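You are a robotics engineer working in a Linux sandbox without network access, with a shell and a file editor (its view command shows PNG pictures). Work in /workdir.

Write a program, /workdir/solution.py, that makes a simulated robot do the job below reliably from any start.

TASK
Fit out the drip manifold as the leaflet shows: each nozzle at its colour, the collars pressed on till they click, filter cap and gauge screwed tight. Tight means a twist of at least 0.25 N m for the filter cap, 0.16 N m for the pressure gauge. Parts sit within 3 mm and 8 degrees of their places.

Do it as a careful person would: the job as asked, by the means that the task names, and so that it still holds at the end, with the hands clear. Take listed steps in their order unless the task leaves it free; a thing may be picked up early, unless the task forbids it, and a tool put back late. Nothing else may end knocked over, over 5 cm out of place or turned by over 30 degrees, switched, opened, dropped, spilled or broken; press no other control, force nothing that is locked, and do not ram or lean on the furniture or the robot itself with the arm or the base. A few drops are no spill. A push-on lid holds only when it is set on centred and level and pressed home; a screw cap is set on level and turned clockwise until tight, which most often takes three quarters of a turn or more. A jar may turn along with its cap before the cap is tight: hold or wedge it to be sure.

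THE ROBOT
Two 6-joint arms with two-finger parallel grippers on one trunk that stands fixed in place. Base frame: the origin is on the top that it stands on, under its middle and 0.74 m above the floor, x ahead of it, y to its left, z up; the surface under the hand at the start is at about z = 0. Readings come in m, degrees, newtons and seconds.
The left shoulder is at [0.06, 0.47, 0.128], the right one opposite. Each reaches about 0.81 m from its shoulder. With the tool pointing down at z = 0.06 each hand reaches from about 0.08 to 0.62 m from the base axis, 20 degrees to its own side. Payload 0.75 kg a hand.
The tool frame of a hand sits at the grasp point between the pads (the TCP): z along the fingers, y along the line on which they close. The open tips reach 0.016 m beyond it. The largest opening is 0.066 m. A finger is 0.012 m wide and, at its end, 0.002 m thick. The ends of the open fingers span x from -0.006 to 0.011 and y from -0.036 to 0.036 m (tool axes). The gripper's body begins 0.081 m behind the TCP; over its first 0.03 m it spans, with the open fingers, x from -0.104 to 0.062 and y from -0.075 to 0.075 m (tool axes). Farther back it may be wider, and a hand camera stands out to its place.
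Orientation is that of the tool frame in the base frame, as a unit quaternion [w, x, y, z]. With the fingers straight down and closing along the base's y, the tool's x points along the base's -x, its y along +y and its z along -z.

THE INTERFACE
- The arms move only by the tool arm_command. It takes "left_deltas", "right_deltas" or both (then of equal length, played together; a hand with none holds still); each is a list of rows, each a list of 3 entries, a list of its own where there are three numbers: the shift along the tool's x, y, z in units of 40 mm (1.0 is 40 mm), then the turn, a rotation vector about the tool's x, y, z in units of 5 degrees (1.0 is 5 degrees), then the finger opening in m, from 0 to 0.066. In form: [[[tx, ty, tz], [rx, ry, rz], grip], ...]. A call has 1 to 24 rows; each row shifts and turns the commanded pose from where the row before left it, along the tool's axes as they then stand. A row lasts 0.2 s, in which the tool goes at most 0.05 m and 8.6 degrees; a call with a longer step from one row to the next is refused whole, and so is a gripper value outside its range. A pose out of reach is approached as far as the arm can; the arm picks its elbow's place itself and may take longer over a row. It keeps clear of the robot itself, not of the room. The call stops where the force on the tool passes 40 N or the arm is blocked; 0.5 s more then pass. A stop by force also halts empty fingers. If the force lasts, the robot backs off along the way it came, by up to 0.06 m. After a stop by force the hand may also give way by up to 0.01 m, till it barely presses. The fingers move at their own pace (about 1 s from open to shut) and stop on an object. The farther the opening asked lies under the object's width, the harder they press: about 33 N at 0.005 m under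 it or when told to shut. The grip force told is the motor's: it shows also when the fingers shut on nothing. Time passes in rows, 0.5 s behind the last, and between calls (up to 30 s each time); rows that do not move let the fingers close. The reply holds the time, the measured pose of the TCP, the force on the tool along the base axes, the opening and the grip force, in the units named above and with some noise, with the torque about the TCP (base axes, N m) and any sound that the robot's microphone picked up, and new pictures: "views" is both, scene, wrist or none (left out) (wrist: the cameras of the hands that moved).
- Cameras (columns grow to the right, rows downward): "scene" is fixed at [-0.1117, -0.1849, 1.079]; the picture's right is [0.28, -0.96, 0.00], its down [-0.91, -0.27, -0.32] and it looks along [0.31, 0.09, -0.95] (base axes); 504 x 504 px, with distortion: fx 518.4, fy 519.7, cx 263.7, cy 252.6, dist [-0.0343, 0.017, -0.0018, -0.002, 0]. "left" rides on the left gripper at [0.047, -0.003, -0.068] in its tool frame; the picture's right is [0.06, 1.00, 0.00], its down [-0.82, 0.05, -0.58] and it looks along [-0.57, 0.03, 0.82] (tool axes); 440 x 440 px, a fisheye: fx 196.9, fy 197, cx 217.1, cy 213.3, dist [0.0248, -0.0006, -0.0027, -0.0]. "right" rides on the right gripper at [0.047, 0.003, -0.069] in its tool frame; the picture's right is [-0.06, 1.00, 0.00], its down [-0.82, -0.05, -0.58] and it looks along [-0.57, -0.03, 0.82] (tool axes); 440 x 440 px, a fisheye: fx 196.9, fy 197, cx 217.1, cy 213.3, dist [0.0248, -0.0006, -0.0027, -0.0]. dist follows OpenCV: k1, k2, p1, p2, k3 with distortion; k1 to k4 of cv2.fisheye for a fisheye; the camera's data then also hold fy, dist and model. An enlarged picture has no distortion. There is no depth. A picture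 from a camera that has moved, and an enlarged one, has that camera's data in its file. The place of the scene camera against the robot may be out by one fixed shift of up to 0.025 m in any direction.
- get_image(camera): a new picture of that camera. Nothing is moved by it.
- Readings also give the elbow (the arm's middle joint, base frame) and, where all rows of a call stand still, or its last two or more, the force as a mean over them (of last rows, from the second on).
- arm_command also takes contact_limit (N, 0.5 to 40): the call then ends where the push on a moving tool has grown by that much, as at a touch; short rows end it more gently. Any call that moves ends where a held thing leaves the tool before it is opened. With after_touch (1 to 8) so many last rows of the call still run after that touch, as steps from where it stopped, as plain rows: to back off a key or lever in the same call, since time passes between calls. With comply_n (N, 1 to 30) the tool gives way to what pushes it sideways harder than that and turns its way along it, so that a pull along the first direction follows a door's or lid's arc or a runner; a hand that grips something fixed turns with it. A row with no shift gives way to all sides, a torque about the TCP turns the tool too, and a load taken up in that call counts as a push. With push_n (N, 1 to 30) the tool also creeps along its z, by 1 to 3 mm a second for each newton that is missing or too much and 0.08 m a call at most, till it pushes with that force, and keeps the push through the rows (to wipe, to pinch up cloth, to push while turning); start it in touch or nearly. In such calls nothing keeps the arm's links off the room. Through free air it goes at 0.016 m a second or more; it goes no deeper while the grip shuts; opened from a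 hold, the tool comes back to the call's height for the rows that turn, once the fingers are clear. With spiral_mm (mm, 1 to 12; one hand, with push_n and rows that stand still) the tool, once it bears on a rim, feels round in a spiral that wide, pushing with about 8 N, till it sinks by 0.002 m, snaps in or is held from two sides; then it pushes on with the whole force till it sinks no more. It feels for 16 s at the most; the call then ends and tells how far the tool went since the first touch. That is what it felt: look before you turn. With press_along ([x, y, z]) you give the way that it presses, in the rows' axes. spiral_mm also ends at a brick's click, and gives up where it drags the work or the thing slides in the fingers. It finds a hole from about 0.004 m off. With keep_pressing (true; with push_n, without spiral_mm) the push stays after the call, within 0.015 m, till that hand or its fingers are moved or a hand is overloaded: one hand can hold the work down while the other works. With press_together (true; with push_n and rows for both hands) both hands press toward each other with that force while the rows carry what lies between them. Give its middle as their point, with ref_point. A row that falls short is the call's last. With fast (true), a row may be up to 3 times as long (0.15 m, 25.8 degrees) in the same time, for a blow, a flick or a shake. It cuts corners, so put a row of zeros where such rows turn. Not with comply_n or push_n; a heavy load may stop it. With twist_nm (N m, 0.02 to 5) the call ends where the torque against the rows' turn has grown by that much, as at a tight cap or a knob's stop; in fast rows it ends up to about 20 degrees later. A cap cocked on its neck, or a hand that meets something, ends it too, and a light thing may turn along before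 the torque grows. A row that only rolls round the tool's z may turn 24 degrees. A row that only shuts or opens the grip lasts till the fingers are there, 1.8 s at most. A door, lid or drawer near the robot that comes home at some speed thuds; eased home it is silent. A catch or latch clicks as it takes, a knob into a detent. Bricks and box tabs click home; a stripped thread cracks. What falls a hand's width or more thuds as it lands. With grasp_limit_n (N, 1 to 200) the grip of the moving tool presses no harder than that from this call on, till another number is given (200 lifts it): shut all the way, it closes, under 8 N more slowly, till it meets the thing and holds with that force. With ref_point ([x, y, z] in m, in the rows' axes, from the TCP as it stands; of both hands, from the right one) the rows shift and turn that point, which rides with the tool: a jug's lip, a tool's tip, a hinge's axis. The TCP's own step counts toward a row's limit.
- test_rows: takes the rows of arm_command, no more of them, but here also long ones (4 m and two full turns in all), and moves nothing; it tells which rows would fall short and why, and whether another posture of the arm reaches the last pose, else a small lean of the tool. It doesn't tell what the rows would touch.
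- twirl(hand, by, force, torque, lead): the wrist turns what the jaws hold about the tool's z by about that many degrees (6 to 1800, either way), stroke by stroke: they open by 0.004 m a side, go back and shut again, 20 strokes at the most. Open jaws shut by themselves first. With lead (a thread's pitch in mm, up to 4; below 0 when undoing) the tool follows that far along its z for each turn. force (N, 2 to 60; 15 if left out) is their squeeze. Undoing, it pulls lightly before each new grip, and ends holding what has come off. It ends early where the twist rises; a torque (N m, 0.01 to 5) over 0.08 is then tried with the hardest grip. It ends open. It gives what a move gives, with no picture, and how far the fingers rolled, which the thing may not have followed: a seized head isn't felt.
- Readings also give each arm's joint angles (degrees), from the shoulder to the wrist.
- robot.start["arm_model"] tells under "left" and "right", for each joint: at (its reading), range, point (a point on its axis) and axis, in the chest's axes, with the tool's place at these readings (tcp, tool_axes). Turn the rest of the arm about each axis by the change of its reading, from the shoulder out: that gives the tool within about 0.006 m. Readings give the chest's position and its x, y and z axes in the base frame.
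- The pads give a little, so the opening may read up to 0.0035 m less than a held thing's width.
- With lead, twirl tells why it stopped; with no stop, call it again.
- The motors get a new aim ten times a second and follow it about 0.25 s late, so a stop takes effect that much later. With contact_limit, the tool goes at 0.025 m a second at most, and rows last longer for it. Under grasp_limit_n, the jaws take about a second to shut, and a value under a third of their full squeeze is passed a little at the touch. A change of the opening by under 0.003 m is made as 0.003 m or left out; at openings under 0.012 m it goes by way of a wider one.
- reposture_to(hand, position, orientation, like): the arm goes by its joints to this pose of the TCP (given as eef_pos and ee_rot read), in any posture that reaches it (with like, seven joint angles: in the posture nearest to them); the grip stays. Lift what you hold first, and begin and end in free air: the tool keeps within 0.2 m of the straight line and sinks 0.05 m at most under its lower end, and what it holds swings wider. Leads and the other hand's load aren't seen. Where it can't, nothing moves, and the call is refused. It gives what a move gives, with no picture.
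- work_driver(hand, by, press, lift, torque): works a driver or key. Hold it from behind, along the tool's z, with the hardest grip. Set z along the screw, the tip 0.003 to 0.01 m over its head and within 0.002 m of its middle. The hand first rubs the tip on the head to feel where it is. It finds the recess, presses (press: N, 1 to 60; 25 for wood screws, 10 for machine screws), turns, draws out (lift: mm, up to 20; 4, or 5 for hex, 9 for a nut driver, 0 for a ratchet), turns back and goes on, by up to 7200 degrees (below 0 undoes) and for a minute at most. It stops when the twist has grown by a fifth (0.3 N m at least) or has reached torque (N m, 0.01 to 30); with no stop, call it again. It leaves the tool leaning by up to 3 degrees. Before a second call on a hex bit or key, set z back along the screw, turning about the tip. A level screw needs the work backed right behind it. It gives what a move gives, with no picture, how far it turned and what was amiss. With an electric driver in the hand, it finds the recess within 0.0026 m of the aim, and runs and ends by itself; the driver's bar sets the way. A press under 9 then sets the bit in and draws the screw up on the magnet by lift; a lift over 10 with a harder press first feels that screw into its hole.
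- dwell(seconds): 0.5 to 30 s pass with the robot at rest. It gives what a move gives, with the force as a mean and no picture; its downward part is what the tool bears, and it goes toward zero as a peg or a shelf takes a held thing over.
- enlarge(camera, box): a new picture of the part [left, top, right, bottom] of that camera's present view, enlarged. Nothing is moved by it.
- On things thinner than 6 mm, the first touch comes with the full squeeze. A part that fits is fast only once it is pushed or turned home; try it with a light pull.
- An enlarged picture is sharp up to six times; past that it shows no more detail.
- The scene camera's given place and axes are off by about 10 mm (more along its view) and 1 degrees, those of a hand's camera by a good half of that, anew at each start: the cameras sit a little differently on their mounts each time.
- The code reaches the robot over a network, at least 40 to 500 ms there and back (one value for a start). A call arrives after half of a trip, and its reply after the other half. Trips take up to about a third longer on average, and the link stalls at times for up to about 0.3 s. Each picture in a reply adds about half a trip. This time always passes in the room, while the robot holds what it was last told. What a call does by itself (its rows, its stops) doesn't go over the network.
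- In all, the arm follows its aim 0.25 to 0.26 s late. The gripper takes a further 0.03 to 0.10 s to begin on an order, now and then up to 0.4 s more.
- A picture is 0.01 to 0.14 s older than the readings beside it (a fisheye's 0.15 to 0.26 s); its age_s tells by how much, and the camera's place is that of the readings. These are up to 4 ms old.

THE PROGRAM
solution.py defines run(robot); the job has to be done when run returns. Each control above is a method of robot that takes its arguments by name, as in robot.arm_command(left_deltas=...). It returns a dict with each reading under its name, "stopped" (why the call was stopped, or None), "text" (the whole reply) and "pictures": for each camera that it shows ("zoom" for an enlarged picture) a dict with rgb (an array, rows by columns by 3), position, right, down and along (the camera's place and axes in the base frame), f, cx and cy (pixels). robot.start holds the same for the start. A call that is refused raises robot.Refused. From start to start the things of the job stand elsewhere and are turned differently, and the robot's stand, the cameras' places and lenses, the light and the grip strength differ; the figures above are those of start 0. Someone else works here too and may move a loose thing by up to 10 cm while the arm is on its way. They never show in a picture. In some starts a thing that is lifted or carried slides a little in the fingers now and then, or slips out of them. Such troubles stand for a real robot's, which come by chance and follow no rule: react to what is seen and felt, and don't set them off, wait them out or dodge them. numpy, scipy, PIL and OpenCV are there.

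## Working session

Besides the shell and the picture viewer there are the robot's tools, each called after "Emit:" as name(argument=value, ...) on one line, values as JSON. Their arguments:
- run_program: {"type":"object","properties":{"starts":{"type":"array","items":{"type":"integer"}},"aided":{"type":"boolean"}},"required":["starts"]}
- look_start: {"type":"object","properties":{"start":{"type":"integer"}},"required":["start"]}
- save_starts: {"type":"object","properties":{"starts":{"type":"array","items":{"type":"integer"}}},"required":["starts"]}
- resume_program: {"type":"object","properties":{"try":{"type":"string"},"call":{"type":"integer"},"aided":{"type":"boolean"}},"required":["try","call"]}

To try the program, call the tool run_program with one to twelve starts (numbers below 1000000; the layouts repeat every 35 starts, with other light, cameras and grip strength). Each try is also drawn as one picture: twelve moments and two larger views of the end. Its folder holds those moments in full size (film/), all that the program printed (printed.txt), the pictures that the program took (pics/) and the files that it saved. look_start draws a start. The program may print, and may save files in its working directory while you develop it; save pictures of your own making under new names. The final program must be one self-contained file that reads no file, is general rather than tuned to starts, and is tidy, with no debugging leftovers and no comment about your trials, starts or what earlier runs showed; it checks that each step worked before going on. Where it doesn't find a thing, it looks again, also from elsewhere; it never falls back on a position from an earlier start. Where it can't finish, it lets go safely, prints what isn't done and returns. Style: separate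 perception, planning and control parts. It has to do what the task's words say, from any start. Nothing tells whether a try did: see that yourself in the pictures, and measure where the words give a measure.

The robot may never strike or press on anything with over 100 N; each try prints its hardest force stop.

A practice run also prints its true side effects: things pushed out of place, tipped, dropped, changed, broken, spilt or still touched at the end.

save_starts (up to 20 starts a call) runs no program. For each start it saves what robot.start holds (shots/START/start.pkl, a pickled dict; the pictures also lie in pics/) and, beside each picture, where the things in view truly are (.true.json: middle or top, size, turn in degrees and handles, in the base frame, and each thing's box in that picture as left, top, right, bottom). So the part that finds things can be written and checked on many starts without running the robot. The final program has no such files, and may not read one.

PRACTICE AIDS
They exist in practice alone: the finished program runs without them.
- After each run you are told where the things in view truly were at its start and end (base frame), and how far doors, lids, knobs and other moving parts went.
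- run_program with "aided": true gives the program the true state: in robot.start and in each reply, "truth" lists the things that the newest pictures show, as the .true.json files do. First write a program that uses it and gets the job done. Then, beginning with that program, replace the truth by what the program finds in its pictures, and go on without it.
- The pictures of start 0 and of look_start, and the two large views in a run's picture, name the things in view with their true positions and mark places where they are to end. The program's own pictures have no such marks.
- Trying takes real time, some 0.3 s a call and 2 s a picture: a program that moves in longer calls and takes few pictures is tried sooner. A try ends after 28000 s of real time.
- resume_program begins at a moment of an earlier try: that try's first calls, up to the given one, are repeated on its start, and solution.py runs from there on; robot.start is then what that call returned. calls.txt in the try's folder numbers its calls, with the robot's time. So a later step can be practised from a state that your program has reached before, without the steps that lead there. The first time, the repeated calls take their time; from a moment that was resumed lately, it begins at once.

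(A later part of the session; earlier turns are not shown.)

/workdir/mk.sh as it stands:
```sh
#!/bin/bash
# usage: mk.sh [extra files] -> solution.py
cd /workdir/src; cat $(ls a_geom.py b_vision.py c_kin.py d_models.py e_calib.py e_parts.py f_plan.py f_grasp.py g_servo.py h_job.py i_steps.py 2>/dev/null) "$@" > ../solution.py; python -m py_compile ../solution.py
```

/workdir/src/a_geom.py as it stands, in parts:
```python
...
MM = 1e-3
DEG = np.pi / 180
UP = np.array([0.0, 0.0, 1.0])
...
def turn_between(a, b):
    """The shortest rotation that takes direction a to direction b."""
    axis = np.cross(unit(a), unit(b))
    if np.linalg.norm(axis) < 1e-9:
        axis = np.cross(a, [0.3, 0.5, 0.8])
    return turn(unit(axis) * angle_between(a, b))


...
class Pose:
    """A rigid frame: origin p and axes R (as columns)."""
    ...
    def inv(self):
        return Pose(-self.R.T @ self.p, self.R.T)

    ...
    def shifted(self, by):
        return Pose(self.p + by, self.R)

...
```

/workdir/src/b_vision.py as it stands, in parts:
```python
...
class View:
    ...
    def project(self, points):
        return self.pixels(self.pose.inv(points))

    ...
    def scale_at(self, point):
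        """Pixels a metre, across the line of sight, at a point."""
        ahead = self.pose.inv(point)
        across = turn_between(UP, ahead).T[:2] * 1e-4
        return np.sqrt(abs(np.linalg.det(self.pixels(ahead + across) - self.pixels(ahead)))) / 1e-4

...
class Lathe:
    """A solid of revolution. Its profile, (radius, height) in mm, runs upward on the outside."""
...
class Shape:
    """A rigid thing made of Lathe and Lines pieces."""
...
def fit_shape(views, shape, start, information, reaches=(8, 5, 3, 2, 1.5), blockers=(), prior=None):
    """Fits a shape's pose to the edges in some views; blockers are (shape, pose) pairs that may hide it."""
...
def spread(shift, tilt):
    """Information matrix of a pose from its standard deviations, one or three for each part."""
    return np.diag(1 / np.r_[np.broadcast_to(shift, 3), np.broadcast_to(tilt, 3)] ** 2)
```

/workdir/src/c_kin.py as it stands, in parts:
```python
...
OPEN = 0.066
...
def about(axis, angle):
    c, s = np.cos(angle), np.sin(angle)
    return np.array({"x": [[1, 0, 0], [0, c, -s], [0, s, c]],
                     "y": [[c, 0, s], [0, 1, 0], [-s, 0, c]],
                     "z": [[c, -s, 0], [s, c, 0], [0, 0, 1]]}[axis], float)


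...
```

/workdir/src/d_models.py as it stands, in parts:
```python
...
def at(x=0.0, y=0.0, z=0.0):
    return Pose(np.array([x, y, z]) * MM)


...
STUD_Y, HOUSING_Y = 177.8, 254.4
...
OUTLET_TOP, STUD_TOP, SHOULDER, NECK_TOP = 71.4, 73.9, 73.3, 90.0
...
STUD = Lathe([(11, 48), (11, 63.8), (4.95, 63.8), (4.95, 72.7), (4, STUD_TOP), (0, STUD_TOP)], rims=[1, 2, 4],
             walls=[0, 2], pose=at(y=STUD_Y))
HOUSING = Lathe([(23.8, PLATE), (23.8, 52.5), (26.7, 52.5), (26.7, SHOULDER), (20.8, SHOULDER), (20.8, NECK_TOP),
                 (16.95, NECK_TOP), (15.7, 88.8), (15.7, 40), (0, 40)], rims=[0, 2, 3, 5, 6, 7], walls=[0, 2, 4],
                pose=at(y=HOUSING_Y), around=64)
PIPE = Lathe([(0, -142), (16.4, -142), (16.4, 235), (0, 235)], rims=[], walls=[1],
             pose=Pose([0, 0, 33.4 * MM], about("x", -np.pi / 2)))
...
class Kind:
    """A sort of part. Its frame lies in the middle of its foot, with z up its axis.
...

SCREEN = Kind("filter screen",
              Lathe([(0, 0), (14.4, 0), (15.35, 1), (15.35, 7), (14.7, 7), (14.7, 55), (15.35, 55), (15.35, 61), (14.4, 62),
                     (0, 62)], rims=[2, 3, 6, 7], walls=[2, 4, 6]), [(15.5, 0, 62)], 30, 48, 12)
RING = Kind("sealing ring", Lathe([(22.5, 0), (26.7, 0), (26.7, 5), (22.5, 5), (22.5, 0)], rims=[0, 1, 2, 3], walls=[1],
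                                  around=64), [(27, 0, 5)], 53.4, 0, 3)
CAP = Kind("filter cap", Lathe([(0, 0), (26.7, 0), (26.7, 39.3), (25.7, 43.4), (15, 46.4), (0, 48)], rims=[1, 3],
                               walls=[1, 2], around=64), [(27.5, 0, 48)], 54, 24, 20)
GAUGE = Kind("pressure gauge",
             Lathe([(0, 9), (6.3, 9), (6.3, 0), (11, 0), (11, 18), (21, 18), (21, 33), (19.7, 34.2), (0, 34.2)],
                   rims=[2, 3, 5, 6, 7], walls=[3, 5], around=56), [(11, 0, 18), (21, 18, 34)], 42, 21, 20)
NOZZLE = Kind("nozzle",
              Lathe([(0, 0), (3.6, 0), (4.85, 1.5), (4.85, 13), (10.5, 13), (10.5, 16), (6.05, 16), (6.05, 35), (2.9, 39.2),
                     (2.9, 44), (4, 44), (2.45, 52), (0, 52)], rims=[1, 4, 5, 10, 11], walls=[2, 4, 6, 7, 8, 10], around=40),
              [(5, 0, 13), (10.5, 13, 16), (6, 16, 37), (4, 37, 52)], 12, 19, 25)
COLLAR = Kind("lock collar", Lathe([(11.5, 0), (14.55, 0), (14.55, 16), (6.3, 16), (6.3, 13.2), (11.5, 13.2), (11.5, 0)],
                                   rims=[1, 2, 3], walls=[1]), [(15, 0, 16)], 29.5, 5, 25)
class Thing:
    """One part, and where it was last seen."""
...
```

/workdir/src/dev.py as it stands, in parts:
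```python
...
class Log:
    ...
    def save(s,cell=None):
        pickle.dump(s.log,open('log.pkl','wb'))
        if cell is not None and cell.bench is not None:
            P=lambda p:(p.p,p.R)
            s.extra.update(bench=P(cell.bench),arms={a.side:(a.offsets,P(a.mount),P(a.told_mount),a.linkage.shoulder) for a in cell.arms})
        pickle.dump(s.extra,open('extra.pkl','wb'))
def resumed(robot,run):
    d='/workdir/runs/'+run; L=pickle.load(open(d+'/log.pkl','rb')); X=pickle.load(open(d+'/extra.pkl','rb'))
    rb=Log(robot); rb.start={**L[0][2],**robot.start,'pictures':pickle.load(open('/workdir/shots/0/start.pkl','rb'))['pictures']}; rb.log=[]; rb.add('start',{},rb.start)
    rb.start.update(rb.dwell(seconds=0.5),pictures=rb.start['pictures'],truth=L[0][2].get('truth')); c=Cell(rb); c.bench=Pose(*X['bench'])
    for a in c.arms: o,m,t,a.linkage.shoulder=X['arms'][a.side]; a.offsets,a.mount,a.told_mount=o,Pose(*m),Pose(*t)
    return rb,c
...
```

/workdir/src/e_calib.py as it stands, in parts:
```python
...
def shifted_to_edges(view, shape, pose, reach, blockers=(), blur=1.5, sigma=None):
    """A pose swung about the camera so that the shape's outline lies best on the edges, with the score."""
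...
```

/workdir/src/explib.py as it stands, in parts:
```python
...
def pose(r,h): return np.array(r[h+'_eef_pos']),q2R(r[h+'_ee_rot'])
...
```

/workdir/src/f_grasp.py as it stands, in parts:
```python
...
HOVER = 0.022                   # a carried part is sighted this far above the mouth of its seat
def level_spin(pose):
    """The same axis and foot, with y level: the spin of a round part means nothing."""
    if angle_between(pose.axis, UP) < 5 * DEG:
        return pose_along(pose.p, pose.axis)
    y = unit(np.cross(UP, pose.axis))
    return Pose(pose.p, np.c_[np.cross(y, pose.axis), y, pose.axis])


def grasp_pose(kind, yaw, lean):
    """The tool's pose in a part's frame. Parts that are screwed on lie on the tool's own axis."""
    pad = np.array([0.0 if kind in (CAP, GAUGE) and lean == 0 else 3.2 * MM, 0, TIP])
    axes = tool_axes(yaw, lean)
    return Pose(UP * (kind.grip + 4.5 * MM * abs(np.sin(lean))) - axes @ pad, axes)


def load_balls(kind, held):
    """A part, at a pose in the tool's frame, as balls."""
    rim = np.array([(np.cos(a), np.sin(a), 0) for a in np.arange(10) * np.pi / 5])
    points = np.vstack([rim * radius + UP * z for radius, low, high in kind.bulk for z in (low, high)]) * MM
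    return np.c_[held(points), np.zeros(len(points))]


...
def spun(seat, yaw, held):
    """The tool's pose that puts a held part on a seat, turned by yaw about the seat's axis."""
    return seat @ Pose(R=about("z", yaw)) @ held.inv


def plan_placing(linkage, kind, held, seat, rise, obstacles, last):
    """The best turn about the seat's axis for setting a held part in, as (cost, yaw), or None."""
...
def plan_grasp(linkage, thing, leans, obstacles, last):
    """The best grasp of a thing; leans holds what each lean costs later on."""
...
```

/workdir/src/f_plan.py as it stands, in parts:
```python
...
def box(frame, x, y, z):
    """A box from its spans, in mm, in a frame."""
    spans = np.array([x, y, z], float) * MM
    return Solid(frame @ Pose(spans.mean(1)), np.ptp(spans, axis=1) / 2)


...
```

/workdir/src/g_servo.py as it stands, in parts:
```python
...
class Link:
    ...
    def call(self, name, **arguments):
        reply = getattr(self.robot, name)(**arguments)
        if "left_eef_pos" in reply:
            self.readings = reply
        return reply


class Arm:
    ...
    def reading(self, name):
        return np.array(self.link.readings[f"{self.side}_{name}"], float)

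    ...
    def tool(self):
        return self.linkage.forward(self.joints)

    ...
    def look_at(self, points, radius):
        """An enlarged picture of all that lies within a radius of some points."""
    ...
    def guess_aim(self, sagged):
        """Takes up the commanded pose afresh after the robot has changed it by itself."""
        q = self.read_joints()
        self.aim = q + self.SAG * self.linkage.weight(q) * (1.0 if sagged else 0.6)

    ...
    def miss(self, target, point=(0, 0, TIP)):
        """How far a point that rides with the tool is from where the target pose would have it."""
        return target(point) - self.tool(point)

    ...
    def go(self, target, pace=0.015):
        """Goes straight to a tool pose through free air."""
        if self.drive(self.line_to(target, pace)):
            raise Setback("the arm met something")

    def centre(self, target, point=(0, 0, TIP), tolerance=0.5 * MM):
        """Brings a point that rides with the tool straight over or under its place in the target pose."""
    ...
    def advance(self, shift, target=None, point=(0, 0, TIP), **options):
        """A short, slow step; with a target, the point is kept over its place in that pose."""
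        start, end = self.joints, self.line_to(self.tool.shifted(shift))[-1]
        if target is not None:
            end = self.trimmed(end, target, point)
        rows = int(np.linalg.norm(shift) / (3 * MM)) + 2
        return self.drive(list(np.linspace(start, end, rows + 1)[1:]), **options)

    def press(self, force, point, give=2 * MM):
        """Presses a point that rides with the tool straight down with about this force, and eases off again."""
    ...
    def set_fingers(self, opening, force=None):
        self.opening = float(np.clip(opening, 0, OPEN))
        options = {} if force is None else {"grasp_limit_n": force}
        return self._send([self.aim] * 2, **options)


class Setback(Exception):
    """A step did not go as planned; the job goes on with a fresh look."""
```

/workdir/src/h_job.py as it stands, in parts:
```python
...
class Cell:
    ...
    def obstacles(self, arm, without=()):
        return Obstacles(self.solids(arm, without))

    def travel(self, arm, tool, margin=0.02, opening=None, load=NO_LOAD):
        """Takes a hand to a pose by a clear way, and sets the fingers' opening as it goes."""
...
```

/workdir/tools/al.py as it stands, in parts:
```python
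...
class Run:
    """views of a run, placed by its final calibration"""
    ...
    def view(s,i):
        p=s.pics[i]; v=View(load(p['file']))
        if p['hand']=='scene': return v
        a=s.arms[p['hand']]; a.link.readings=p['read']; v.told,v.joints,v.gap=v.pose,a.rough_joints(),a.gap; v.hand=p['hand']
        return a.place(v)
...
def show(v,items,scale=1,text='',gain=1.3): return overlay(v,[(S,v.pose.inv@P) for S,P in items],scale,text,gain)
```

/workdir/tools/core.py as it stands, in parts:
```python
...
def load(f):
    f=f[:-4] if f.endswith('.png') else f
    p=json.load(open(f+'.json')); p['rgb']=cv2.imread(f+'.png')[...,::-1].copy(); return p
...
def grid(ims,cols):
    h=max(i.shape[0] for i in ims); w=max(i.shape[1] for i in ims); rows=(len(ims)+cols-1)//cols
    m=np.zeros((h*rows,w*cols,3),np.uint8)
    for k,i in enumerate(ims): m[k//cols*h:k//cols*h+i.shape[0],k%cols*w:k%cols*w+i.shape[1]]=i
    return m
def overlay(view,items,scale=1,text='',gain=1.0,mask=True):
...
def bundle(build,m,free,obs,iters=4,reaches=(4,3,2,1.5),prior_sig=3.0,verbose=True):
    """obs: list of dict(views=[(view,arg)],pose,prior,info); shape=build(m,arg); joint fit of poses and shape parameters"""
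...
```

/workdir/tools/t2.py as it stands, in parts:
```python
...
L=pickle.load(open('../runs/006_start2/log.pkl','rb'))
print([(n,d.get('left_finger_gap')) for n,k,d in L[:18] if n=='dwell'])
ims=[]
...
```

View /workdir/v/a.png

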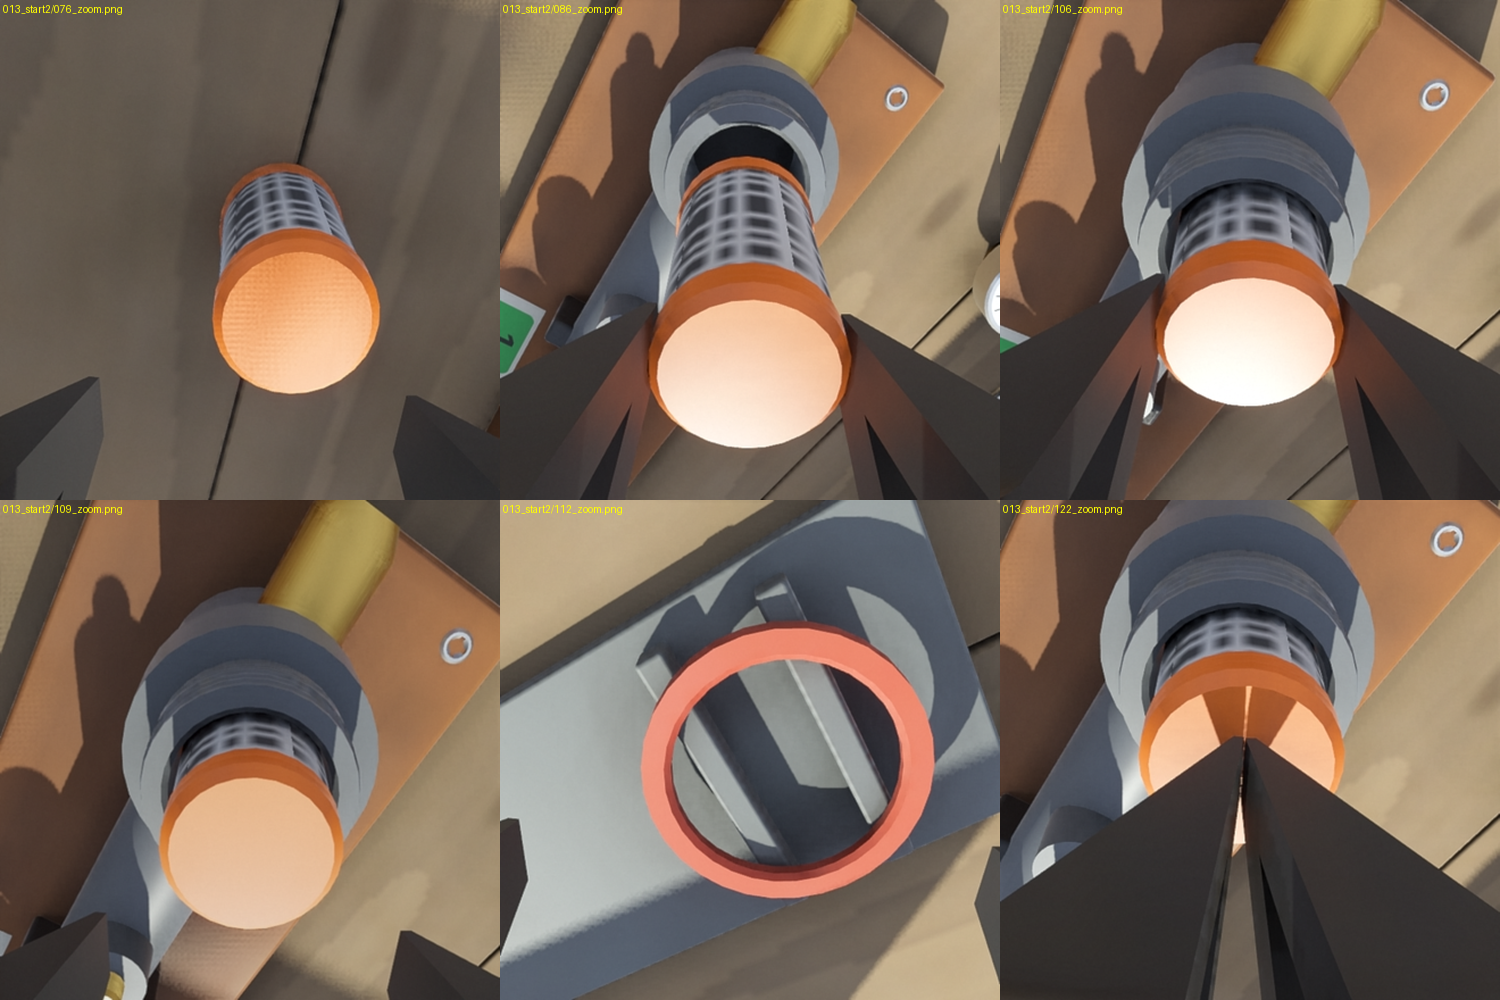

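```bash
cd /workdir/tools && cat p1.py; cat > q1.py <<'E'
exec(open('al.py').read())
R=Run('013_start2'); n=len(R.pics)
print([(i,p['call'],p['hand']) for i,p in enumerate(R.pics)][-8:])
for t in R.truth:
    if t['name'] in('sealing ring','filter screen','parts board','filter cap','pressure gauge'): print(t)
v=R.view(n-2); th=Pose(np.array([447.56,335.9,16.06])*MM)
v2=R.view(n-7); th2=Pose(np.array([183.48,28.86,0.3])*MM)
save('../v/a.png',grid([show(v,[(RING.shape,th)],1.6),show(v2,[(SCREEN.shape,th2)],1.6)],2))
E
python q1.py
```

```text
from al import *
R=Run('012_start1'); S=R.extra['shots']; V=[R.view(i) for i in range(len(S))]
G=lambda m:type('g',(),m)
def nozzle(m,a=0):
    g=G(m); return Shape(Lathe([(0,0),(g.r0,0),(g.r1,g.z1),(g.r1,g.z2),(g.r2,g.z2),(g.r2,g.z3),(g.r3,g.z3),(g.r3,g.z4),(g.r4,g.z5),(g.r4,g.z6),(g.r5,g.z6),(g.r6,g.z7),(0,g.z7)],rims=[1,4,5,10,11],walls=[2,4,6,7,8,10],around=40))
def collar(m,a=0):
    g=G(m); return Shape(Lathe([(g.r1,0),(g.r0,0),(g.r0,g.z),(g.r2,g.z),(g.r2,g.z1),(g.r1,g.z1),(g.r1,0)],rims=[1,2,3,4],walls=[1]))
def screen(m,a=0):
    g=G(m); return Shape(Lathe([(0,0),(g.r0,0),(g.r0,g.z0),(g.r1,g.z0),(g.r1,g.z1),(g.r0,g.z1),(g.r0,g.z2),(g.r2,g.z3),(0,g.z3)],rims=[1,2,5,6,7],walls=[1,3,5]))
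def ring(m,a=0):
    g=G(m); return Shape(Lathe([(g.r0,0),(g.r1,0),(g.r1,g.z),(g.r0,g.z),(g.r0,0)],rims=[0,1,2,3],walls=[1],around=64))
def cap(m,a=0):
    g=G(m); return Shape(Lathe([(0,0),(g.r0,0),(g.r0,g.z0),(g.r1,g.z1),(g.r1*.6,g.z2-(g.z2-g.z1)*.36),(0,g.z2)],rims=[1,3],walls=[1,2],around=64))
def gauge(m,a=0):
    g=G(m); return Shape(Lathe([(0,9),(g.r0,9),(g.r0,0),(g.r1,0),(g.r1,g.z0),(g.r2,g.z0),(g.r2,g.z1),(g.r3,g.z2),(0,g.z2)],rims=[2,3,4,5,6,7],walls=[3,5],around=56))
def housing(m,a=0):
    g=G(m); return Shape(Lathe([(g.r0,14),(g.r0,g.z0),(g.r1,g.z0),(g.r1,g.z1),(g.r2,g.z1),(g.r2,g.z2),(g.r3,g.z2),(g.r4,g.z3),(g.r4,30),(0,30)],rims=[2,3,4,5,6,7],walls=[0,2,4],around=64))
def stud(m,a=0):
    g=G(m); return Shape(Lathe([(g.r0,48),(g.r0,g.z0),(g.r1,g.z0),(g.r1,g.z1),(g.r2,g.z2),(0,g.z2)],rims=[1,2,4],walls=[0,2,3]))
def outlet(m,a=0):
    g=G(m); return Shape(Lathe([(11,48),(11,g.z0),(g.r1,g.z0),(g.r1,g.z1),(g.r2,g.z1),(g.r2,g.z2),(g.r3,g.z2),(g.r4,g.z3),(g.r4,50),(0,50)],rims=[2,3,4,5,6,7],walls=[2,4]))
def tp(t,h):
    Rm=about('z',t['yaw']*DEG); return Pose(np.array(t['centre'])-[0,0,h/2*MM],Rm)
T=R.log[0][2].get('truth') or pickle.load(open('../runs/011_start1/log.pkl','rb'))[0][2]['truth']
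def first(name,build,m,h,tilt=0,fixed=None):
    idx=[i for i,s in enumerate(S) if s[0]==name]; X=S[idx[0]][1]; best=None; sh=build(m)
    for yaw in (np.arange(0,360,20) if tilt else [0]):
        ax=about('z',yaw*DEG)@about('y',tilt*DEG)@UP; P=fixed or pose_along(X-ax*h/2*MM,ax)
        sc=sum(shifted_to_edges(V[i],sh,P,70,blur=3)[1] for i in idx)
        if best is None or sc>best[0]: best=sc,P
    info=spread(.01,10*DEG if tilt else .3*DEG)
    out=[]
    for i in idx:
        v=V[i]; ray=unit(X-v.pose.p); fits=[]
        for yw in ((-8,0,8) if tilt else (0,)):
          for d in (-.006,0,.006):
            P=shifted_to_edges(v,sh,best[1].nudged(np.r_[ray*d,0,0,yw*DEG]),90,blur=3)[0]
            fits.append(fit_shape([v],sh,P,spread(.005,4*DEG if tilt else 1*DEG),(12,8,6,4,3,2.5)))
        P=v.pose.inv@max(fits,key=lambda f:f.support).pose
        out.append(dict(views=[(v,0)],pose=P,prior=P,info=spread(.004,3*DEG if tilt else .7*DEG),i=i,name=name,h=h))
    return out
ALL=[]
B=R.bench; ims=[]
for build,m,sets,fix in [
 (nozzle,dict(r0=3.7,r1=4.7,z1=1,z2=13,r2=10.5,z3=16,r3=5.6,z4=35,r4=3,z5=38,z6=44,r5=4,r6=2.6,z7=52),[('lying',52,102),('lying2',52,102),('nozzle',52)],['z7','r2']),
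 (collar,dict(r0=14.5,z=16,r2=6,z1=13,r1=11.5),[('collar',16)],['r1','z']),
 (screen,dict(r0=15.5,z0=7,r1=14.7,z1=55,z2=61,r2=14.5,z3=62),[('filter screen',62)],['z3']),
 (ring,dict(r0=22.3,r1=26.4,z=5),[('sealing ring',5)],['r1']),
 (cap,dict(r0=26.7,z0=39.5,r1=25.7,z1=43.4,z2=47.5),[('filter cap',48)],['r0']),
 (gauge,dict(r0=5.3,r1=10,z0=18,r2=21,z1=33,r3=19.5,z2=34),[('pressure gauge',34,62)],['r2']),
 (housing,dict(r0=23.6,z0=52.2,r1=26.7,z1=73.2,r2=20.9,z2=89.8,r3=17,r4=15.9,z3=88.5),[('housing',140,0,B@at(y=HOUSING_Y))],['r1','z1']),
 (stud,dict(r0=11,z0=63.8,r1=4.9,z1=73,r2=4,z2=74),[('stud',132,0,B@at(y=STUD_Y))],['r0','z0']),
 (outlet,dict(z0=53.5,r1=14.4,z1=62.5,r2=11.1,z2=71.4,r3=5.7,r4=4.85,z3=70.5),[('outlet',124,0,B@at(y=115))],['r2','z2'])]:
    obs=[o for s in sets for o in first(s[0],build,m,*s[1:])]
    m=bundle(build,m,[k for k in m if k not in fix],obs,reaches=(10,8,8,6,5,4,3,3,2,2),prior_sig=1.5)
    ALL+=[(o['i'],o['name'],o['h'],o['pose'].p,o['pose'].R,o['sup']) for o in obs]; print('   ',np.round([o['sup'] for o in obs],2))
    for o in obs[:2]: ims.append(cv2.resize(overlay(V[o['i']],[(build(m),o['pose'])],1.5,f"{o['sup']:.2f}",1.2),(330,330),interpolation=cv2.INTER_AREA))
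save('../v/a.png',grid(ims,6))
pickle.dump(ALL,open('close.pkl','wb'))
[(37, 59, 'right'), (38, 62, 'left'), (39, 70, 'left'), (40, 86, 'left'), (41, 89, 'left'), (42, 90, 'scene'), (43, 92, 'left'), (44, 100, 'left')]
{'name': 'filter screen', 'centre': [0.176, 0.025, 0.031], 'size': [0.031, 0.031, 0.062], 'yaw': -156.0, 'tilt': 0, 'foot_top_z': [0.0, 0.062]}
{'name': 'sealing ring', 'centre': [0.443, 0.33, 0.019], 'size': [0.054, 0.054, 0.005], 'yaw': -88.0, 'tilt': 0, 'foot_top_z': [0.016, 0.021]}
{'name': 'filter cap', 'centre': [0.223, 0.344, 0.024], 'size': [0.054, 0.054, 0.048], 'yaw': 173.0, 'tilt': 0, 'foot_top_z': [0.0, 0.048]}
{'name': 'pressure gauge', 'centre': [0.446, 0.178, 0.017], 'size': [0.042, 0.042, 0.034], 'yaw': -171.0, 'tilt': 0, 'foot_top_z': [0.0, 0.034]}
```

View /workdir/v/a.png

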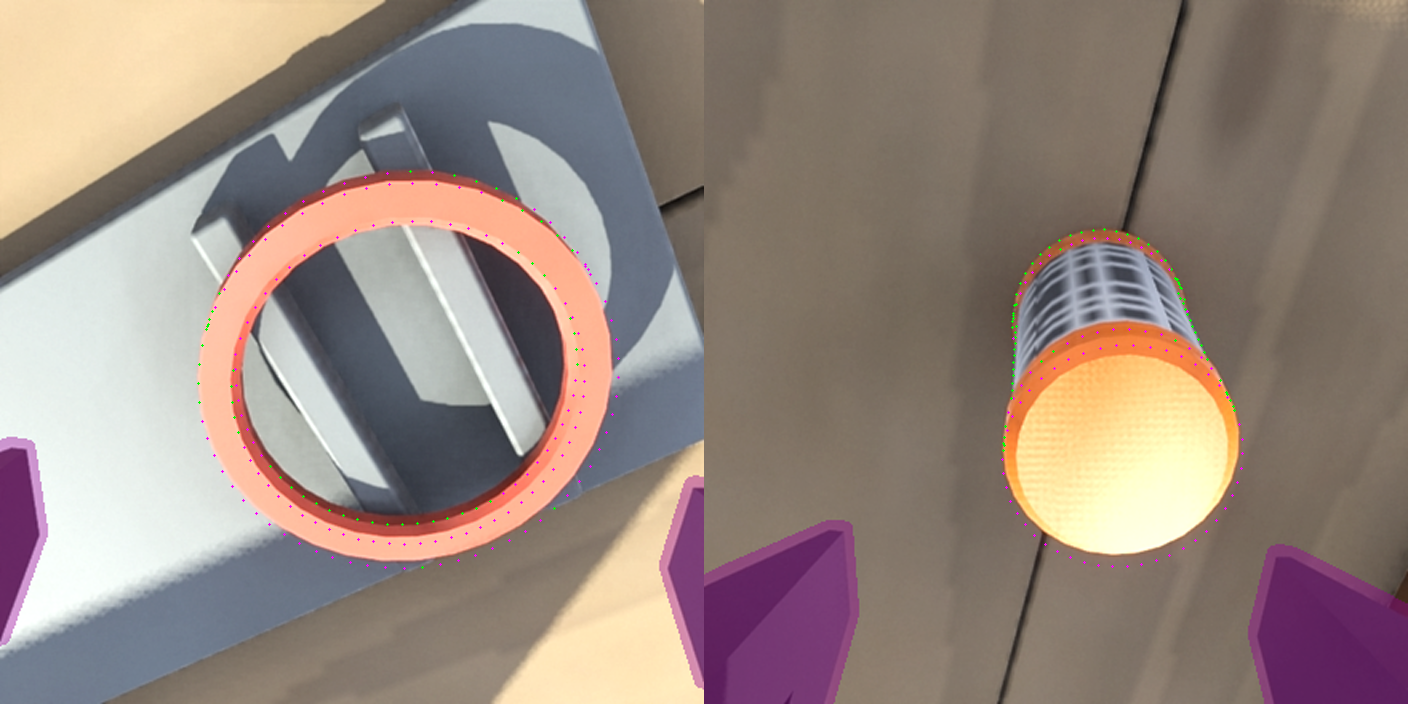

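```bash
cd /workdir/tools && cat > q2.py <<'E'
exec(open('al.py').read())
R=Run('013_start2'); R1=Run('012_start1'); C=pickle.load(open('close.pkl','rb'))
G=lambda m:type('g',(),m)
def screen(m,a=0):
    g=G(m); return Shape(Lathe([(0,0),(g.r2,0),(g.r0,62-g.z2),(g.r0,g.z0),(g.r1,g.z0),(g.r1,g.z1),(g.r0,g.z1),(g.r0,g.z2),(g.r2,g.z3),(0,g.z3)],rims=[2,3,6,7,8],walls=[2,4,6]))
def ring(m,a=0):
    g=G(m); return Shape(Lathe([(g.r0,0),(g.r1,0),(g.r1,g.z),(g.r0,g.z),(g.r0,0)],rims=[0,1,2,3],walls=[1],around=64))
def ob(v,P,tight):
    Q=v.pose.inv@P; Rm=np.zeros((6,6)); Rm[:3,:3]=Rm[3:,3:]=v.pose.R
    return dict(views=[(v,0)],pose=Q,prior=Q,info=Rm.T@spread([.004,.004,tight],.7*DEG)@Rm)
def old(name,z):
    out=[]
    for i,n,h,p,Rm,s in C:
        if n==name:
            v=R1.view(i); P=v.pose@Pose(p,Rm); print(name,P.p*1e3,s); out.append(ob(v,Pose(P.p*[1,1,0]+UP*z),.001))
    return out
ims=[]
obs=[ob(R.view(43),Pose(np.array([447.3,335.9,16.06])*MM),.001)]+old('sealing ring',.016)
m=bundle(ring,dict(r0=21.6,r1=26.3,z=5),['r0','r1'],obs,reaches=(10,8,8,6,5,4,3,3,2,2),prior_sig=1.5)
for o in obs: v=o['views'][0][0]; print((v.pose@o['pose']).p*1e3,o['sup']); ims.append(overlay(v,[(ring(m),o['pose'])],1.1,f"{o['sup']:.2f}",1.2))
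ims=ims[:3]
obs=[ob(R.view(38),Pose(np.array([183.48,28.86,0])*MM),.001)]+old('filter screen',0)
for i in (39,40):
    v=R.view(i); P=v.tool@grasp_pose(SCREEN,0,0).inv; P=shifted_to_edges(v,SCREEN.shape,P,30)[0]; obs.append(ob(v,P,.002))
v=R.view(41); obs.append(ob(v,R.bench@at(0,HOUSING_Y,54),.001))
m=bundle(screen,dict(r0=15.3,z0=7,r1=14.7,z1=55,z2=60,r2=13.2,z3=62),['r0','z0','r1','z1','z2','r2'],obs,reaches=(12,10,8,8,6,5,4,3,3,2,2),prior_sig=1.5)
for o in obs: v=o['views'][0][0]; print((v.pose@o['pose']).p*1e3,o['sup'])
for o in obs[:1]+obs[-3:-1]: v=o['views'][0][0];ims.append(overlay(v,[(screen(m),o['pose'])],1.1,f"{o['sup']:.2f}",1.2))
save('../v/a.png',grid(ims,3))
E
python q2.py
```

```text
sealing ring [437.868 339.346  13.565] 0.4564102564102564
sealing ring [441.132 339.043  16.316] 0.8969072164948454
sealing ring [438.735 338.416  16.869] 0.7628865979381443
sealing ring [439.877 337.51   16.13 ] 0.8358974358974359
r0=22.31(0.09) r1=26.41(0.10)
[447.131 335.692  14.986] 0.8
[437.417 339.148  14.992] 0.9020618556701031
[441.034 338.943  16.145] 0.8923076923076924
[438.798 338.466  16.566] 0.7525773195876289
[439.834 337.677  15.883] 0.8571428571428571
filter screen [183.922 243.462  -2.172] 0.5157894736842106
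filter screen [178.248 242.44   -3.054] 0.7046979865771812
filter screen [178.175 242.042  -3.317] 0.6129032258064516
filter screen [180.034 243.251   0.896] 0.4842105263157895
r0=15.20(0.05) z0=8.18(0.16) r1=14.55(0.05) z1=54.07(0.08) z2=60.03(0.05) r2=13.51(0.05)
[183.451  28.979  -0.937] 0.8333333333333334
[182.505 243.327  -0.063] 0.3298429319371728
[178.806 242.145  -0.324] 0.27071823204419887
[179.287 241.949  -0.713] 0.8514851485148515
[179.78 242.9   -0.8 ] 0.8020833333333334
[316.4   168.907 109.593] 0.8838709677419355
[317.657 166.12   51.354] 0.432258064516129
[316.85  168.24   53.473] 0.265
```

View /workdir/v/a.png

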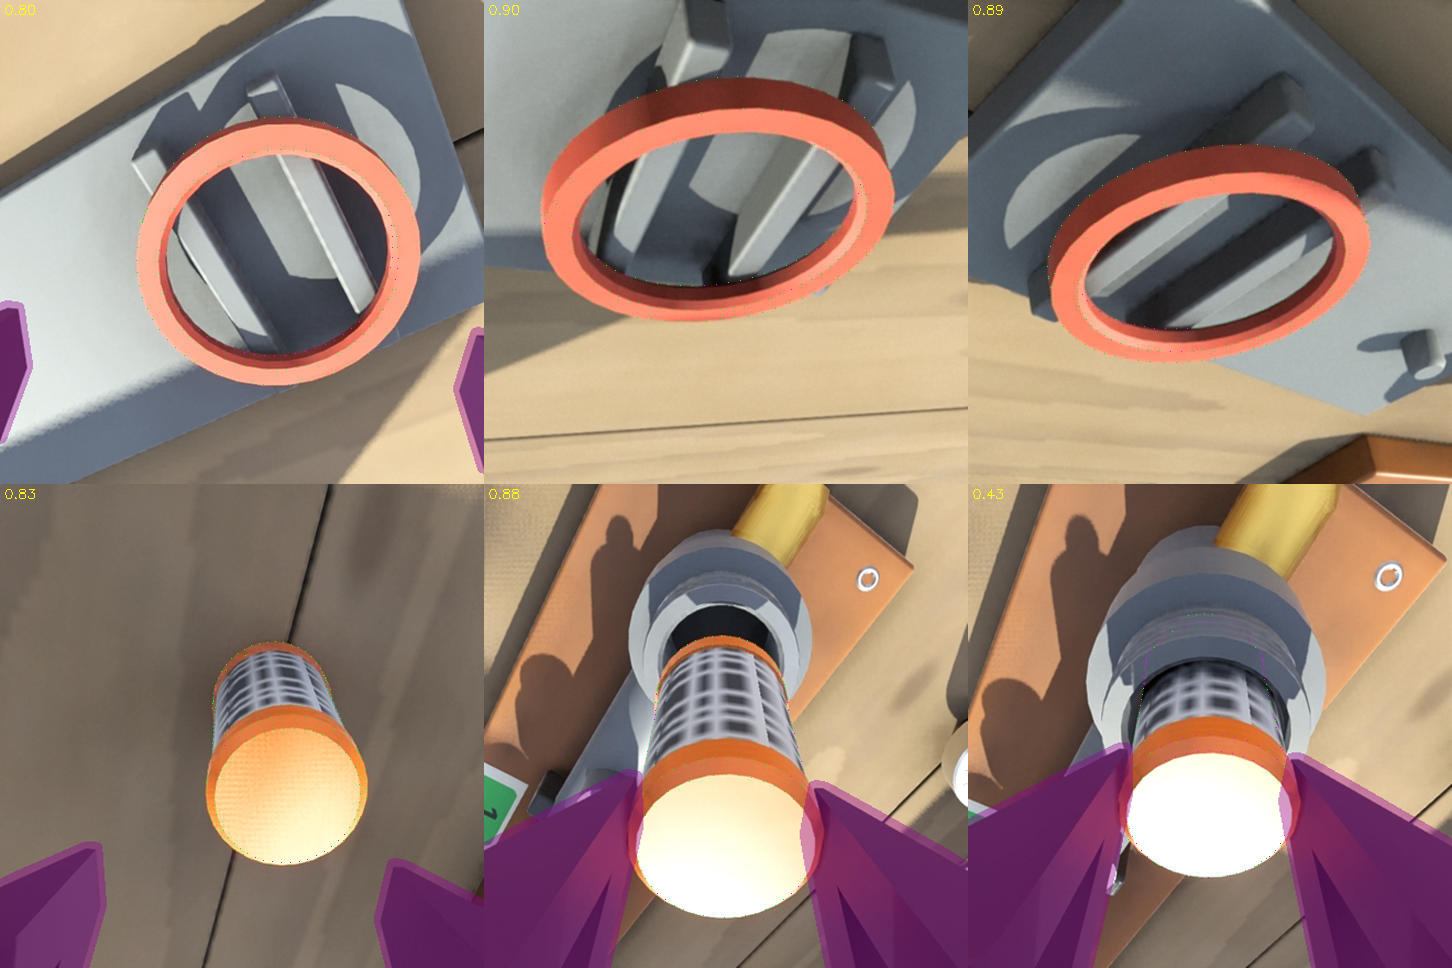

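```bash
cd /workdir && python - <<'E'
import re
s=open('src/d_models.py').read()
a=s.index('SCREEN = Kind'); b=s.index('CAP = Kind')
s=s[:a]+'''SCREEN = Kind("filter screen",
              Lathe([(0, 0), (13.5, 0), (15.25, 2), (15.25, 8), (14.55, 8), (14.55, 54), (15.25, 54), (15.25, 60), (13.5, 62),
                     (0, 62)], rims=[2, 3, 6, 7, 8], walls=[2, 4, 6]), [(15.5, 0, 62)], 30, 48, 12)
RING = Kind("sealing ring", Lathe([(22.3, 0), (26.4, 0), (26.4, 5), (22.3, 5), (22.3, 0)], rims=[0, 1, 2, 3], walls=[1],
                                  around=64), [(27, 0, 5)], 52.8, -2, 3)
'''+s[b:]
open('src/d_models.py','w').write(s)
import pickle,numpy as np
L=pickle.load(open('runs/013_start2/log.pkl','rb'))
for i in (67,68,96,97,98,99):
    n,k,d=L[i]; print(i,n,{a:b for a,b in k.items() if 'deltas' not in a},d.get('left_finger_gap'),d.get('left_gripper_force'),d.get('left_wrist_force'),d.get('left_eef_pos'),d.get('clock'))
print(L[97][2]['text'])
E
ls runs/013_start2 runs/013_start2/film
```

```text
67 arm_command {'grasp_limit_n': 12} 0.0298 10.1 [0.7, 0.2, 0.1] [0.1793, 0.0286, 0.0664] 129.2
68 arm_command {} 0.0298 10.2 [0.2, -0.5, -0.1] [0.1792, 0.0287, 0.0941] 132.0
96 arm_command {} 0.0658 0.1 [-1.9, 1.0, -1.0] [0.443, 0.3314, 0.037] 181.5
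97 arm_command {'grasp_limit_n': 3} 0.0333 0.0 [-0.2, 0.8, -0.9] [0.4432, 0.3314, 0.0376] 183.8
98 arm_command {} 0.0004 0.0 [2.6, -1.0, -0.8] [0.4427, 0.3317, 0.0651] 186.7
99 arm_command {} 0.0004 0.1 [0.8, -0.1, -0.2] [0.3118, 0.1681, 0.1349] 190.8
clock: 183.8
left_eef_pos: [0.4432, 0.3314, 0.0376]
left_ee_rot: [-0.017, 0.253, 0.967, -0.008]
left_wrist_force: [-0.2, 0.8, -0.9]
left_mean force: [-1.14, 0.36, -0.1]
left_wrist_torque: [0.0, 0.02, 0.0]
left_finger_gap: 0.0333
left_gripper_force: 0.0
left_joint angles: [19.4, 19.5, 0.0, 101.3, 1.2, 61.1, -10.6]
left_elbow: [0.2081, 0.418, 0.391]
right_eef_pos: [0.3739, -0.4845, 0.2574]
right_ee_rot: [-0.041, 0.007, 0.999, -0.032]
right_wrist_force: [-0.8, 0.2, 0.8]
right_mean force: [-0.01, 0.15, -0.06]
right_wrist_torque: [-0.04, 0.0, -0.04]
right_finger_gap: 0.066
right_gripper_force: 0.0
right_joint angles: [-0.3, -5.4, 0.0, 90.8, -3.7, 99.3, 0.0]
right_elbow: [0.091, -0.47, 0.432]
left joints allow a turn about the tool's z of: [160.0, -180.0]
chest position: [-0.0001, 0.0001, 0.1278]
chest axes: [[1.0, 0.0, 0.0], [0.0, 1.0, 0.0], [0.0, 0.0, 1.0]]
runs/013_start2:
calls.txt
extra.pkl
film
film.png
log.pkl
pics
printed.txt
solution.py

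runs/013_start2/film:
00_0s.png
01_15s.png
02_29s.png
03_52s.png
04_70s.png
05_85s.png
06_100s.png
07_125s.png
08_140s.png
09_166s.png
10_179s.png
11_197s.png
```

```bash
cd /workdir && python - <<'E'
import json,glob,numpy as np
for s in range(20):
    T={}
    for f in glob.glob(f'shots/{s}/pics/*.true.json'):
        d=json.load(open(f)); d=d if isinstance(d,list) else d.get('things',d.get('truth'))
        for t in d: T[(t['name'],tuple(t['centre']))]=t
    o=[]
    for t in T.values():
        if t['name'] in('parts board','sealing ring','pressure gauge','nozzle block') or 'leaf' in t['name']: o.append(f"{t['name'].split()[-1]} {np.round(np.array(t['centre'])*1e3).astype(int).tolist()} y{t['yaw']:.0f}"+(str(t['size']) if t['name'] in('parts board',) else ''))
    print(s,' | '.join(o))
E
```

```text
0 ring [363, 366, 19] y-108 | gauge [490, 323, 17] y148
1 ring [445, 341, 19] y-102 | gauge [435, 206, 18] y-175
2 ring [443, 330, 19] y-88 | gauge [446, 178, 17] y-171
3 ring [369, 378, 19] y-68 | gauge [405, 154, 17] y7
4 ring [458, 335, 19] y-116 | gauge [419, 233, 25] y-20
5 ring [286, 362, 19] y-52 | gauge [422, 150, 17] y168
6 ring [360, 376, 19] y-122 | gauge [470, 263, 17] y-114
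7 ring [435, 238, 19] y-95 | gauge [427, 157, 25] y-95
8 ring [465, 340, 19] y-114 | gauge [435, 169, 17] y37
9 ring [385, 368, 19] y-92 | gauge [545, 306, 17] y-41
10 ring [414, 389, 19] y-122 | gauge [563, 252, 17] y28
11 ring [360, 322, 19] y-75 | gauge [462, 198, 17] y43
12 ring [369, 403, 19] y-78 | gauge [397, 176, 17] y-10
13 ring [329, 395, 19] y-111 | gauge [422, 188, 17] y140
14 ring [365, 377, 19] y-71 | gauge [423, 178, 17] y81 | block [320, -355, 8] y-90
15 ring [415, 332, 19] y-87 | gauge [537, 239, 17] y149
16 ring [378, 309, 19] y-62 | gauge [394, 232, 25] y-130
17 ring [385, 385, 19] y-71 | gauge [426, 143, 17] y154
18 ring [293, 384, 19] y-84 | gauge [437, 154, 17] y-16
19 ring [433, 375, 19] y-70 | gauge [484, 291, 25] y14
```

```bash
cd /workdir/tools && cat > q3.py <<'E'
exec(open('al.py').read())
R=Run('013_start2'); R1=Run('012_start1'); C=pickle.load(open('close.pkl','rb'))
def ortho(v,c,z,half=70,s=4):
    g=(np.arange(-half*s,half*s)+.5)/s*MM; X,Y=np.meshgrid(g,g); P=np.dstack([c[0]-Y,c[1]-X,0*X+z]); px=v.project(P).astype(np.float32)
    im=cv2.remap(v.rgb,px[...,0],px[...,1],cv2.INTER_LINEAR)
    for k in range(-60,61,20):
        q=int((k+half)*s); im[q,::6]=im[::6,q]=(255,255,0)
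    return im
ims=[ortho(R.view(43),[.4471,.3357],.015)]
for i,n,h,p,Rm,s in C:
    if n=='sealing ring' and len(ims)<3: v=R1.view(i); ims.append(ortho(v,v.pose(p),.016))
save('../v/a.png',grid(ims,3))
E
python q3.py
```

```text
(no output)
```

View /workdir/v/a.png

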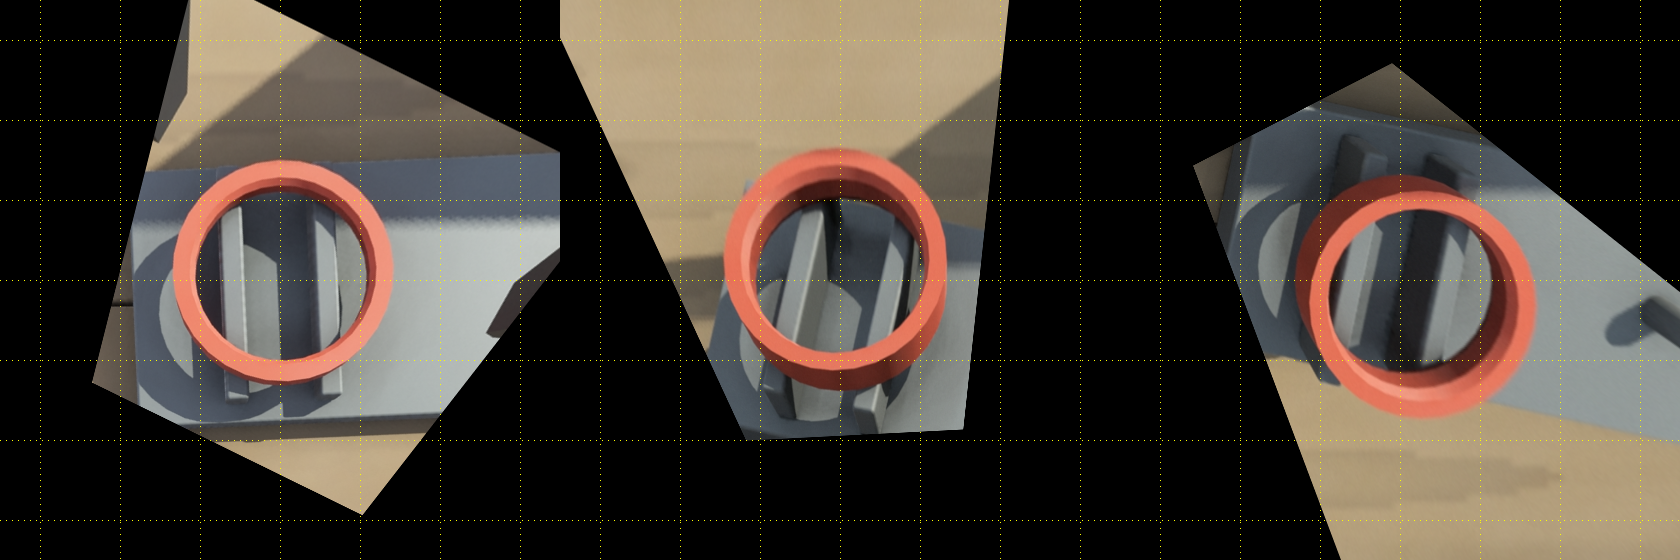

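```bash
cd /workdir
cat > src/x_run.py <<'E'
KINDS={k.name:k for k in (SCREEN,RING,CAP,GAUGE,COLLAR,NOZZLE)}
def things_from(T):
    out=[]
    for t in T:
        k=NOZZLE if t['name'].endswith('nozzle') else KINDS.get(t['name'])
        if k: out.append(Thing(k,Pose(np.array(t['centre'])-k.middle),t['name'].split()[0])); out[-1].t=t
    return out
def tell(c,name,X):
    T=[t for t in c.link.call('get_image',camera='scene')['truth'] if t['name']==name]
    t=min(T,key=lambda t:np.linalg.norm(t['centre']-X),default=None); print('   TRUTH',t and (t['centre'],t['tilt'],t['yaw']))
def said(r): return [l for l in r['text'].split('\n') if not l.startswith(('left','right','chest','clock'))]
def refit(v,k,pose,reach,info,blockers=()):
    sc=v.scale_at(pose(k.middle)); P=shifted_to_edges(v,k.shape,pose,min(reach*sc,110),blockers,blur=2.5)[0]
    return fit_shape([v],k.shape,P,info,(10,10,7,7,5,3,2),blockers,prior=pose)
def do(c,a,th,seat,mouth,piece,force,twist=None,over=None):
    k=th.kind; print('==',th.name,len(c.link.robot.log)); seat=c.bench@seat; rise=(over or mouth)*MM-seat.p[2]+HOVER
    O=c.obstacles(a,[th]); leans={}
    for l in ([0] if twist or k is RING else [0,15,-15,30,-30]):
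        p=plan_placing(a.linkage,k,grasp_pose(k,0,l*DEG).inv,seat,rise,O,a.joints)
        if p: leans[l*DEG]=p[0]+abs(l)/25
    g=plan_grasp(a.linkage,th,leans,O,a.joints)
    c.travel(a,level_spin(th.pose)@g.pose@at(z=-g.back/MM-10),opening=g.opening)
    F=refit(a.look_at(th.middle,k.size+.014),k,th.pose,.013,spread([.02,.02,.002],.5*DEG)); th.pose=Pose(F.pose.p); 
    T=th.pose@g.pose; a.go(T@at(z=-g.back/MM+10)); a.centre(T@at(z=-g.back/MM+10)); a.go(T@at(z=-4),.008); a.advance(a.miss(T),T)
    print(' lean',round(g.lean/DEG),'fit',round(F.support,2),th.middle*1e3,'miss',a.miss(T)*1e3,(a.joints/DEG).round())
    if k is RING:
        for o in (.056,.052,.049):
            a.set_fingers(o,200); a.set_fingers(o); print('  ',o,a.gap,a.reading('gripper_force')); a.look_at(th.middle,k.size+.004)
            if a.reading('gripper_force')>2: break
    else: a.set_fingers(0,k.squeeze)
    held=a.tool.inv@th.pose; print(' gap',a.gap,a.reading('gripper_force'))
    c.loose.remove(th); a.go(a.tool.shifted(.03*UP),.008)
    yaw=plan_placing(a.linkage,k,held,seat,rise,O,a.joints)[1]
    c.travel(a,spun(seat,yaw,held).shifted(rise*UP),load=load_balls(k,held))
    v=a.look_at([a.tool(held(k.middle)),seat.p*[1,1,0]+UP*(mouth-5)*MM],k.size+.003)
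    F=refit(v,k,v.tool@held,.003,spread(.002,4*DEG)); h2=v.tool.inv@F.pose; print(' held',round(F.support,2),(h2.p-held.p)*1e3,(h2.axis-held.axis)/DEG,'gap',a.gap)
    if F.support<.3: raise Setback('lost')
    held=Pose(h2.p,turn_between(held.axis,h2.axis)@held.R)
    bl=[(k.shape,F.pose)]+[(t.kind.shape,t.pose) for t in c.fitted]
    G=fit_shape([v],Shape(piece,Lathe(PIPE.profile/MM,[],[],PIPE.pose)),c.bench,spread([.003,.003,.001],.02*DEG),(14,10,7,5,3,2),bl); off=G.pose(c.bench.inv(seat.p))-seat.p; print(' seat',round(G.support,2),G.count,off*1e3)
    T=spun(seat.shifted(off),yaw,held); P=held.p; H=lambda:-a.miss(T,P)[2]; entry=mouth*MM-seat.p[2]
    if over: a.go(T.shifted((rise-HOVER+.005)*UP),.008); a.centre(T.shifted((rise-HOVER+.005)*UP),P,.001)
    a.go(T.shifted((entry+.007)*UP),.008); a.centre(T.shifted((entry+.007)*UP),P); tr=[]; hs=1
    for i in range(25):
        h=H(); tr.append(f'{h*1e3:.1f}({np.linalg.norm(a.miss(T,P)[:2])*1e3:.1f},{a.reading("wrist_force")[2]:.0f})')
        if h<.001 or (hs-h<.0008 and a.reading("wrist_force")[2]>3): break
        hs=h; step=min(.004,h+.0005)
        a.advance(-step*UP,T if h>entry-.001 else None,P,learn=h>entry+.003)
    print(' '.join(tr))
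    for f in force:
        r=a.press(f,P); print(' press',f,r[a.side+'_wrist_force'],r['stopped'],said(r),round(H()*1e3,1))
        if 'click' in r['text']: break
    a.look_at(a.tool(held(k.middle)),k.size+.01)
    if twist:
        print(' call',len(c.link.robot.log))
        for i in range(2):
            r=c.link.call('twirl',hand=a.side,by=720,force=20,torque=twist,lead=twist*8); print(said(r),round(H()*1e3,1),a.miss(T,P)*1e3,r['left_wrist_torque'],a.gap)
            a.guess_aim(True)
            if r['stopped']: break
    a.set_fingers(min(k.width+.01,OPEN),200); a.go(a.tool.shifted(.04*UP),.01); th.pose=seat.shifted(off); c.fitted.append(th)
    v=a.look_at(th.middle,k.size+.01); tell(c,th.name,th.middle)
def run(robot):
    rb,c=resumed(robot,'013_start2')
    try:
        c.fixtures=[box(Pose([0.49,0,0],about('y',30*DEG)),(0,20),(-220,240),(0,320))]
        c.loose=things_from(rb.start['truth']); get=lambda k,col=None:[t for t in c.loose if t.kind is k and col in(None,t.colour)][0]
        s=get(SCREEN); c.loose.remove(s); s.pose=c.bench@at(0,HOUSING_Y,54); c.fitted.append(s)
        RING.grip=-4*MM
        c.fixtures+=[box(Pose([.447,.336,0]),(-30,30),(y-3,y+3),(0,15)) for y in(-12,12)]
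        do(c,c.left,get(RING),at(0,HOUSING_Y,SHOULDER),NECK_TOP,HOUSING,[],over=116)
        do(c,c.left,get(CAP),at(0,HOUSING_Y,78),NECK_TOP,HOUSING,[6],.32,over=116)
        do(c,c.left,get(GAUGE),at(0,STUD_Y,64),STUD_TOP,STUD,[6],.22)
    except Exception: print(traceback.format_exc()[-500:])
    finally: rb.save(c)
E
./mk.sh dev.py x_run.py
```

```text
(no output)
```

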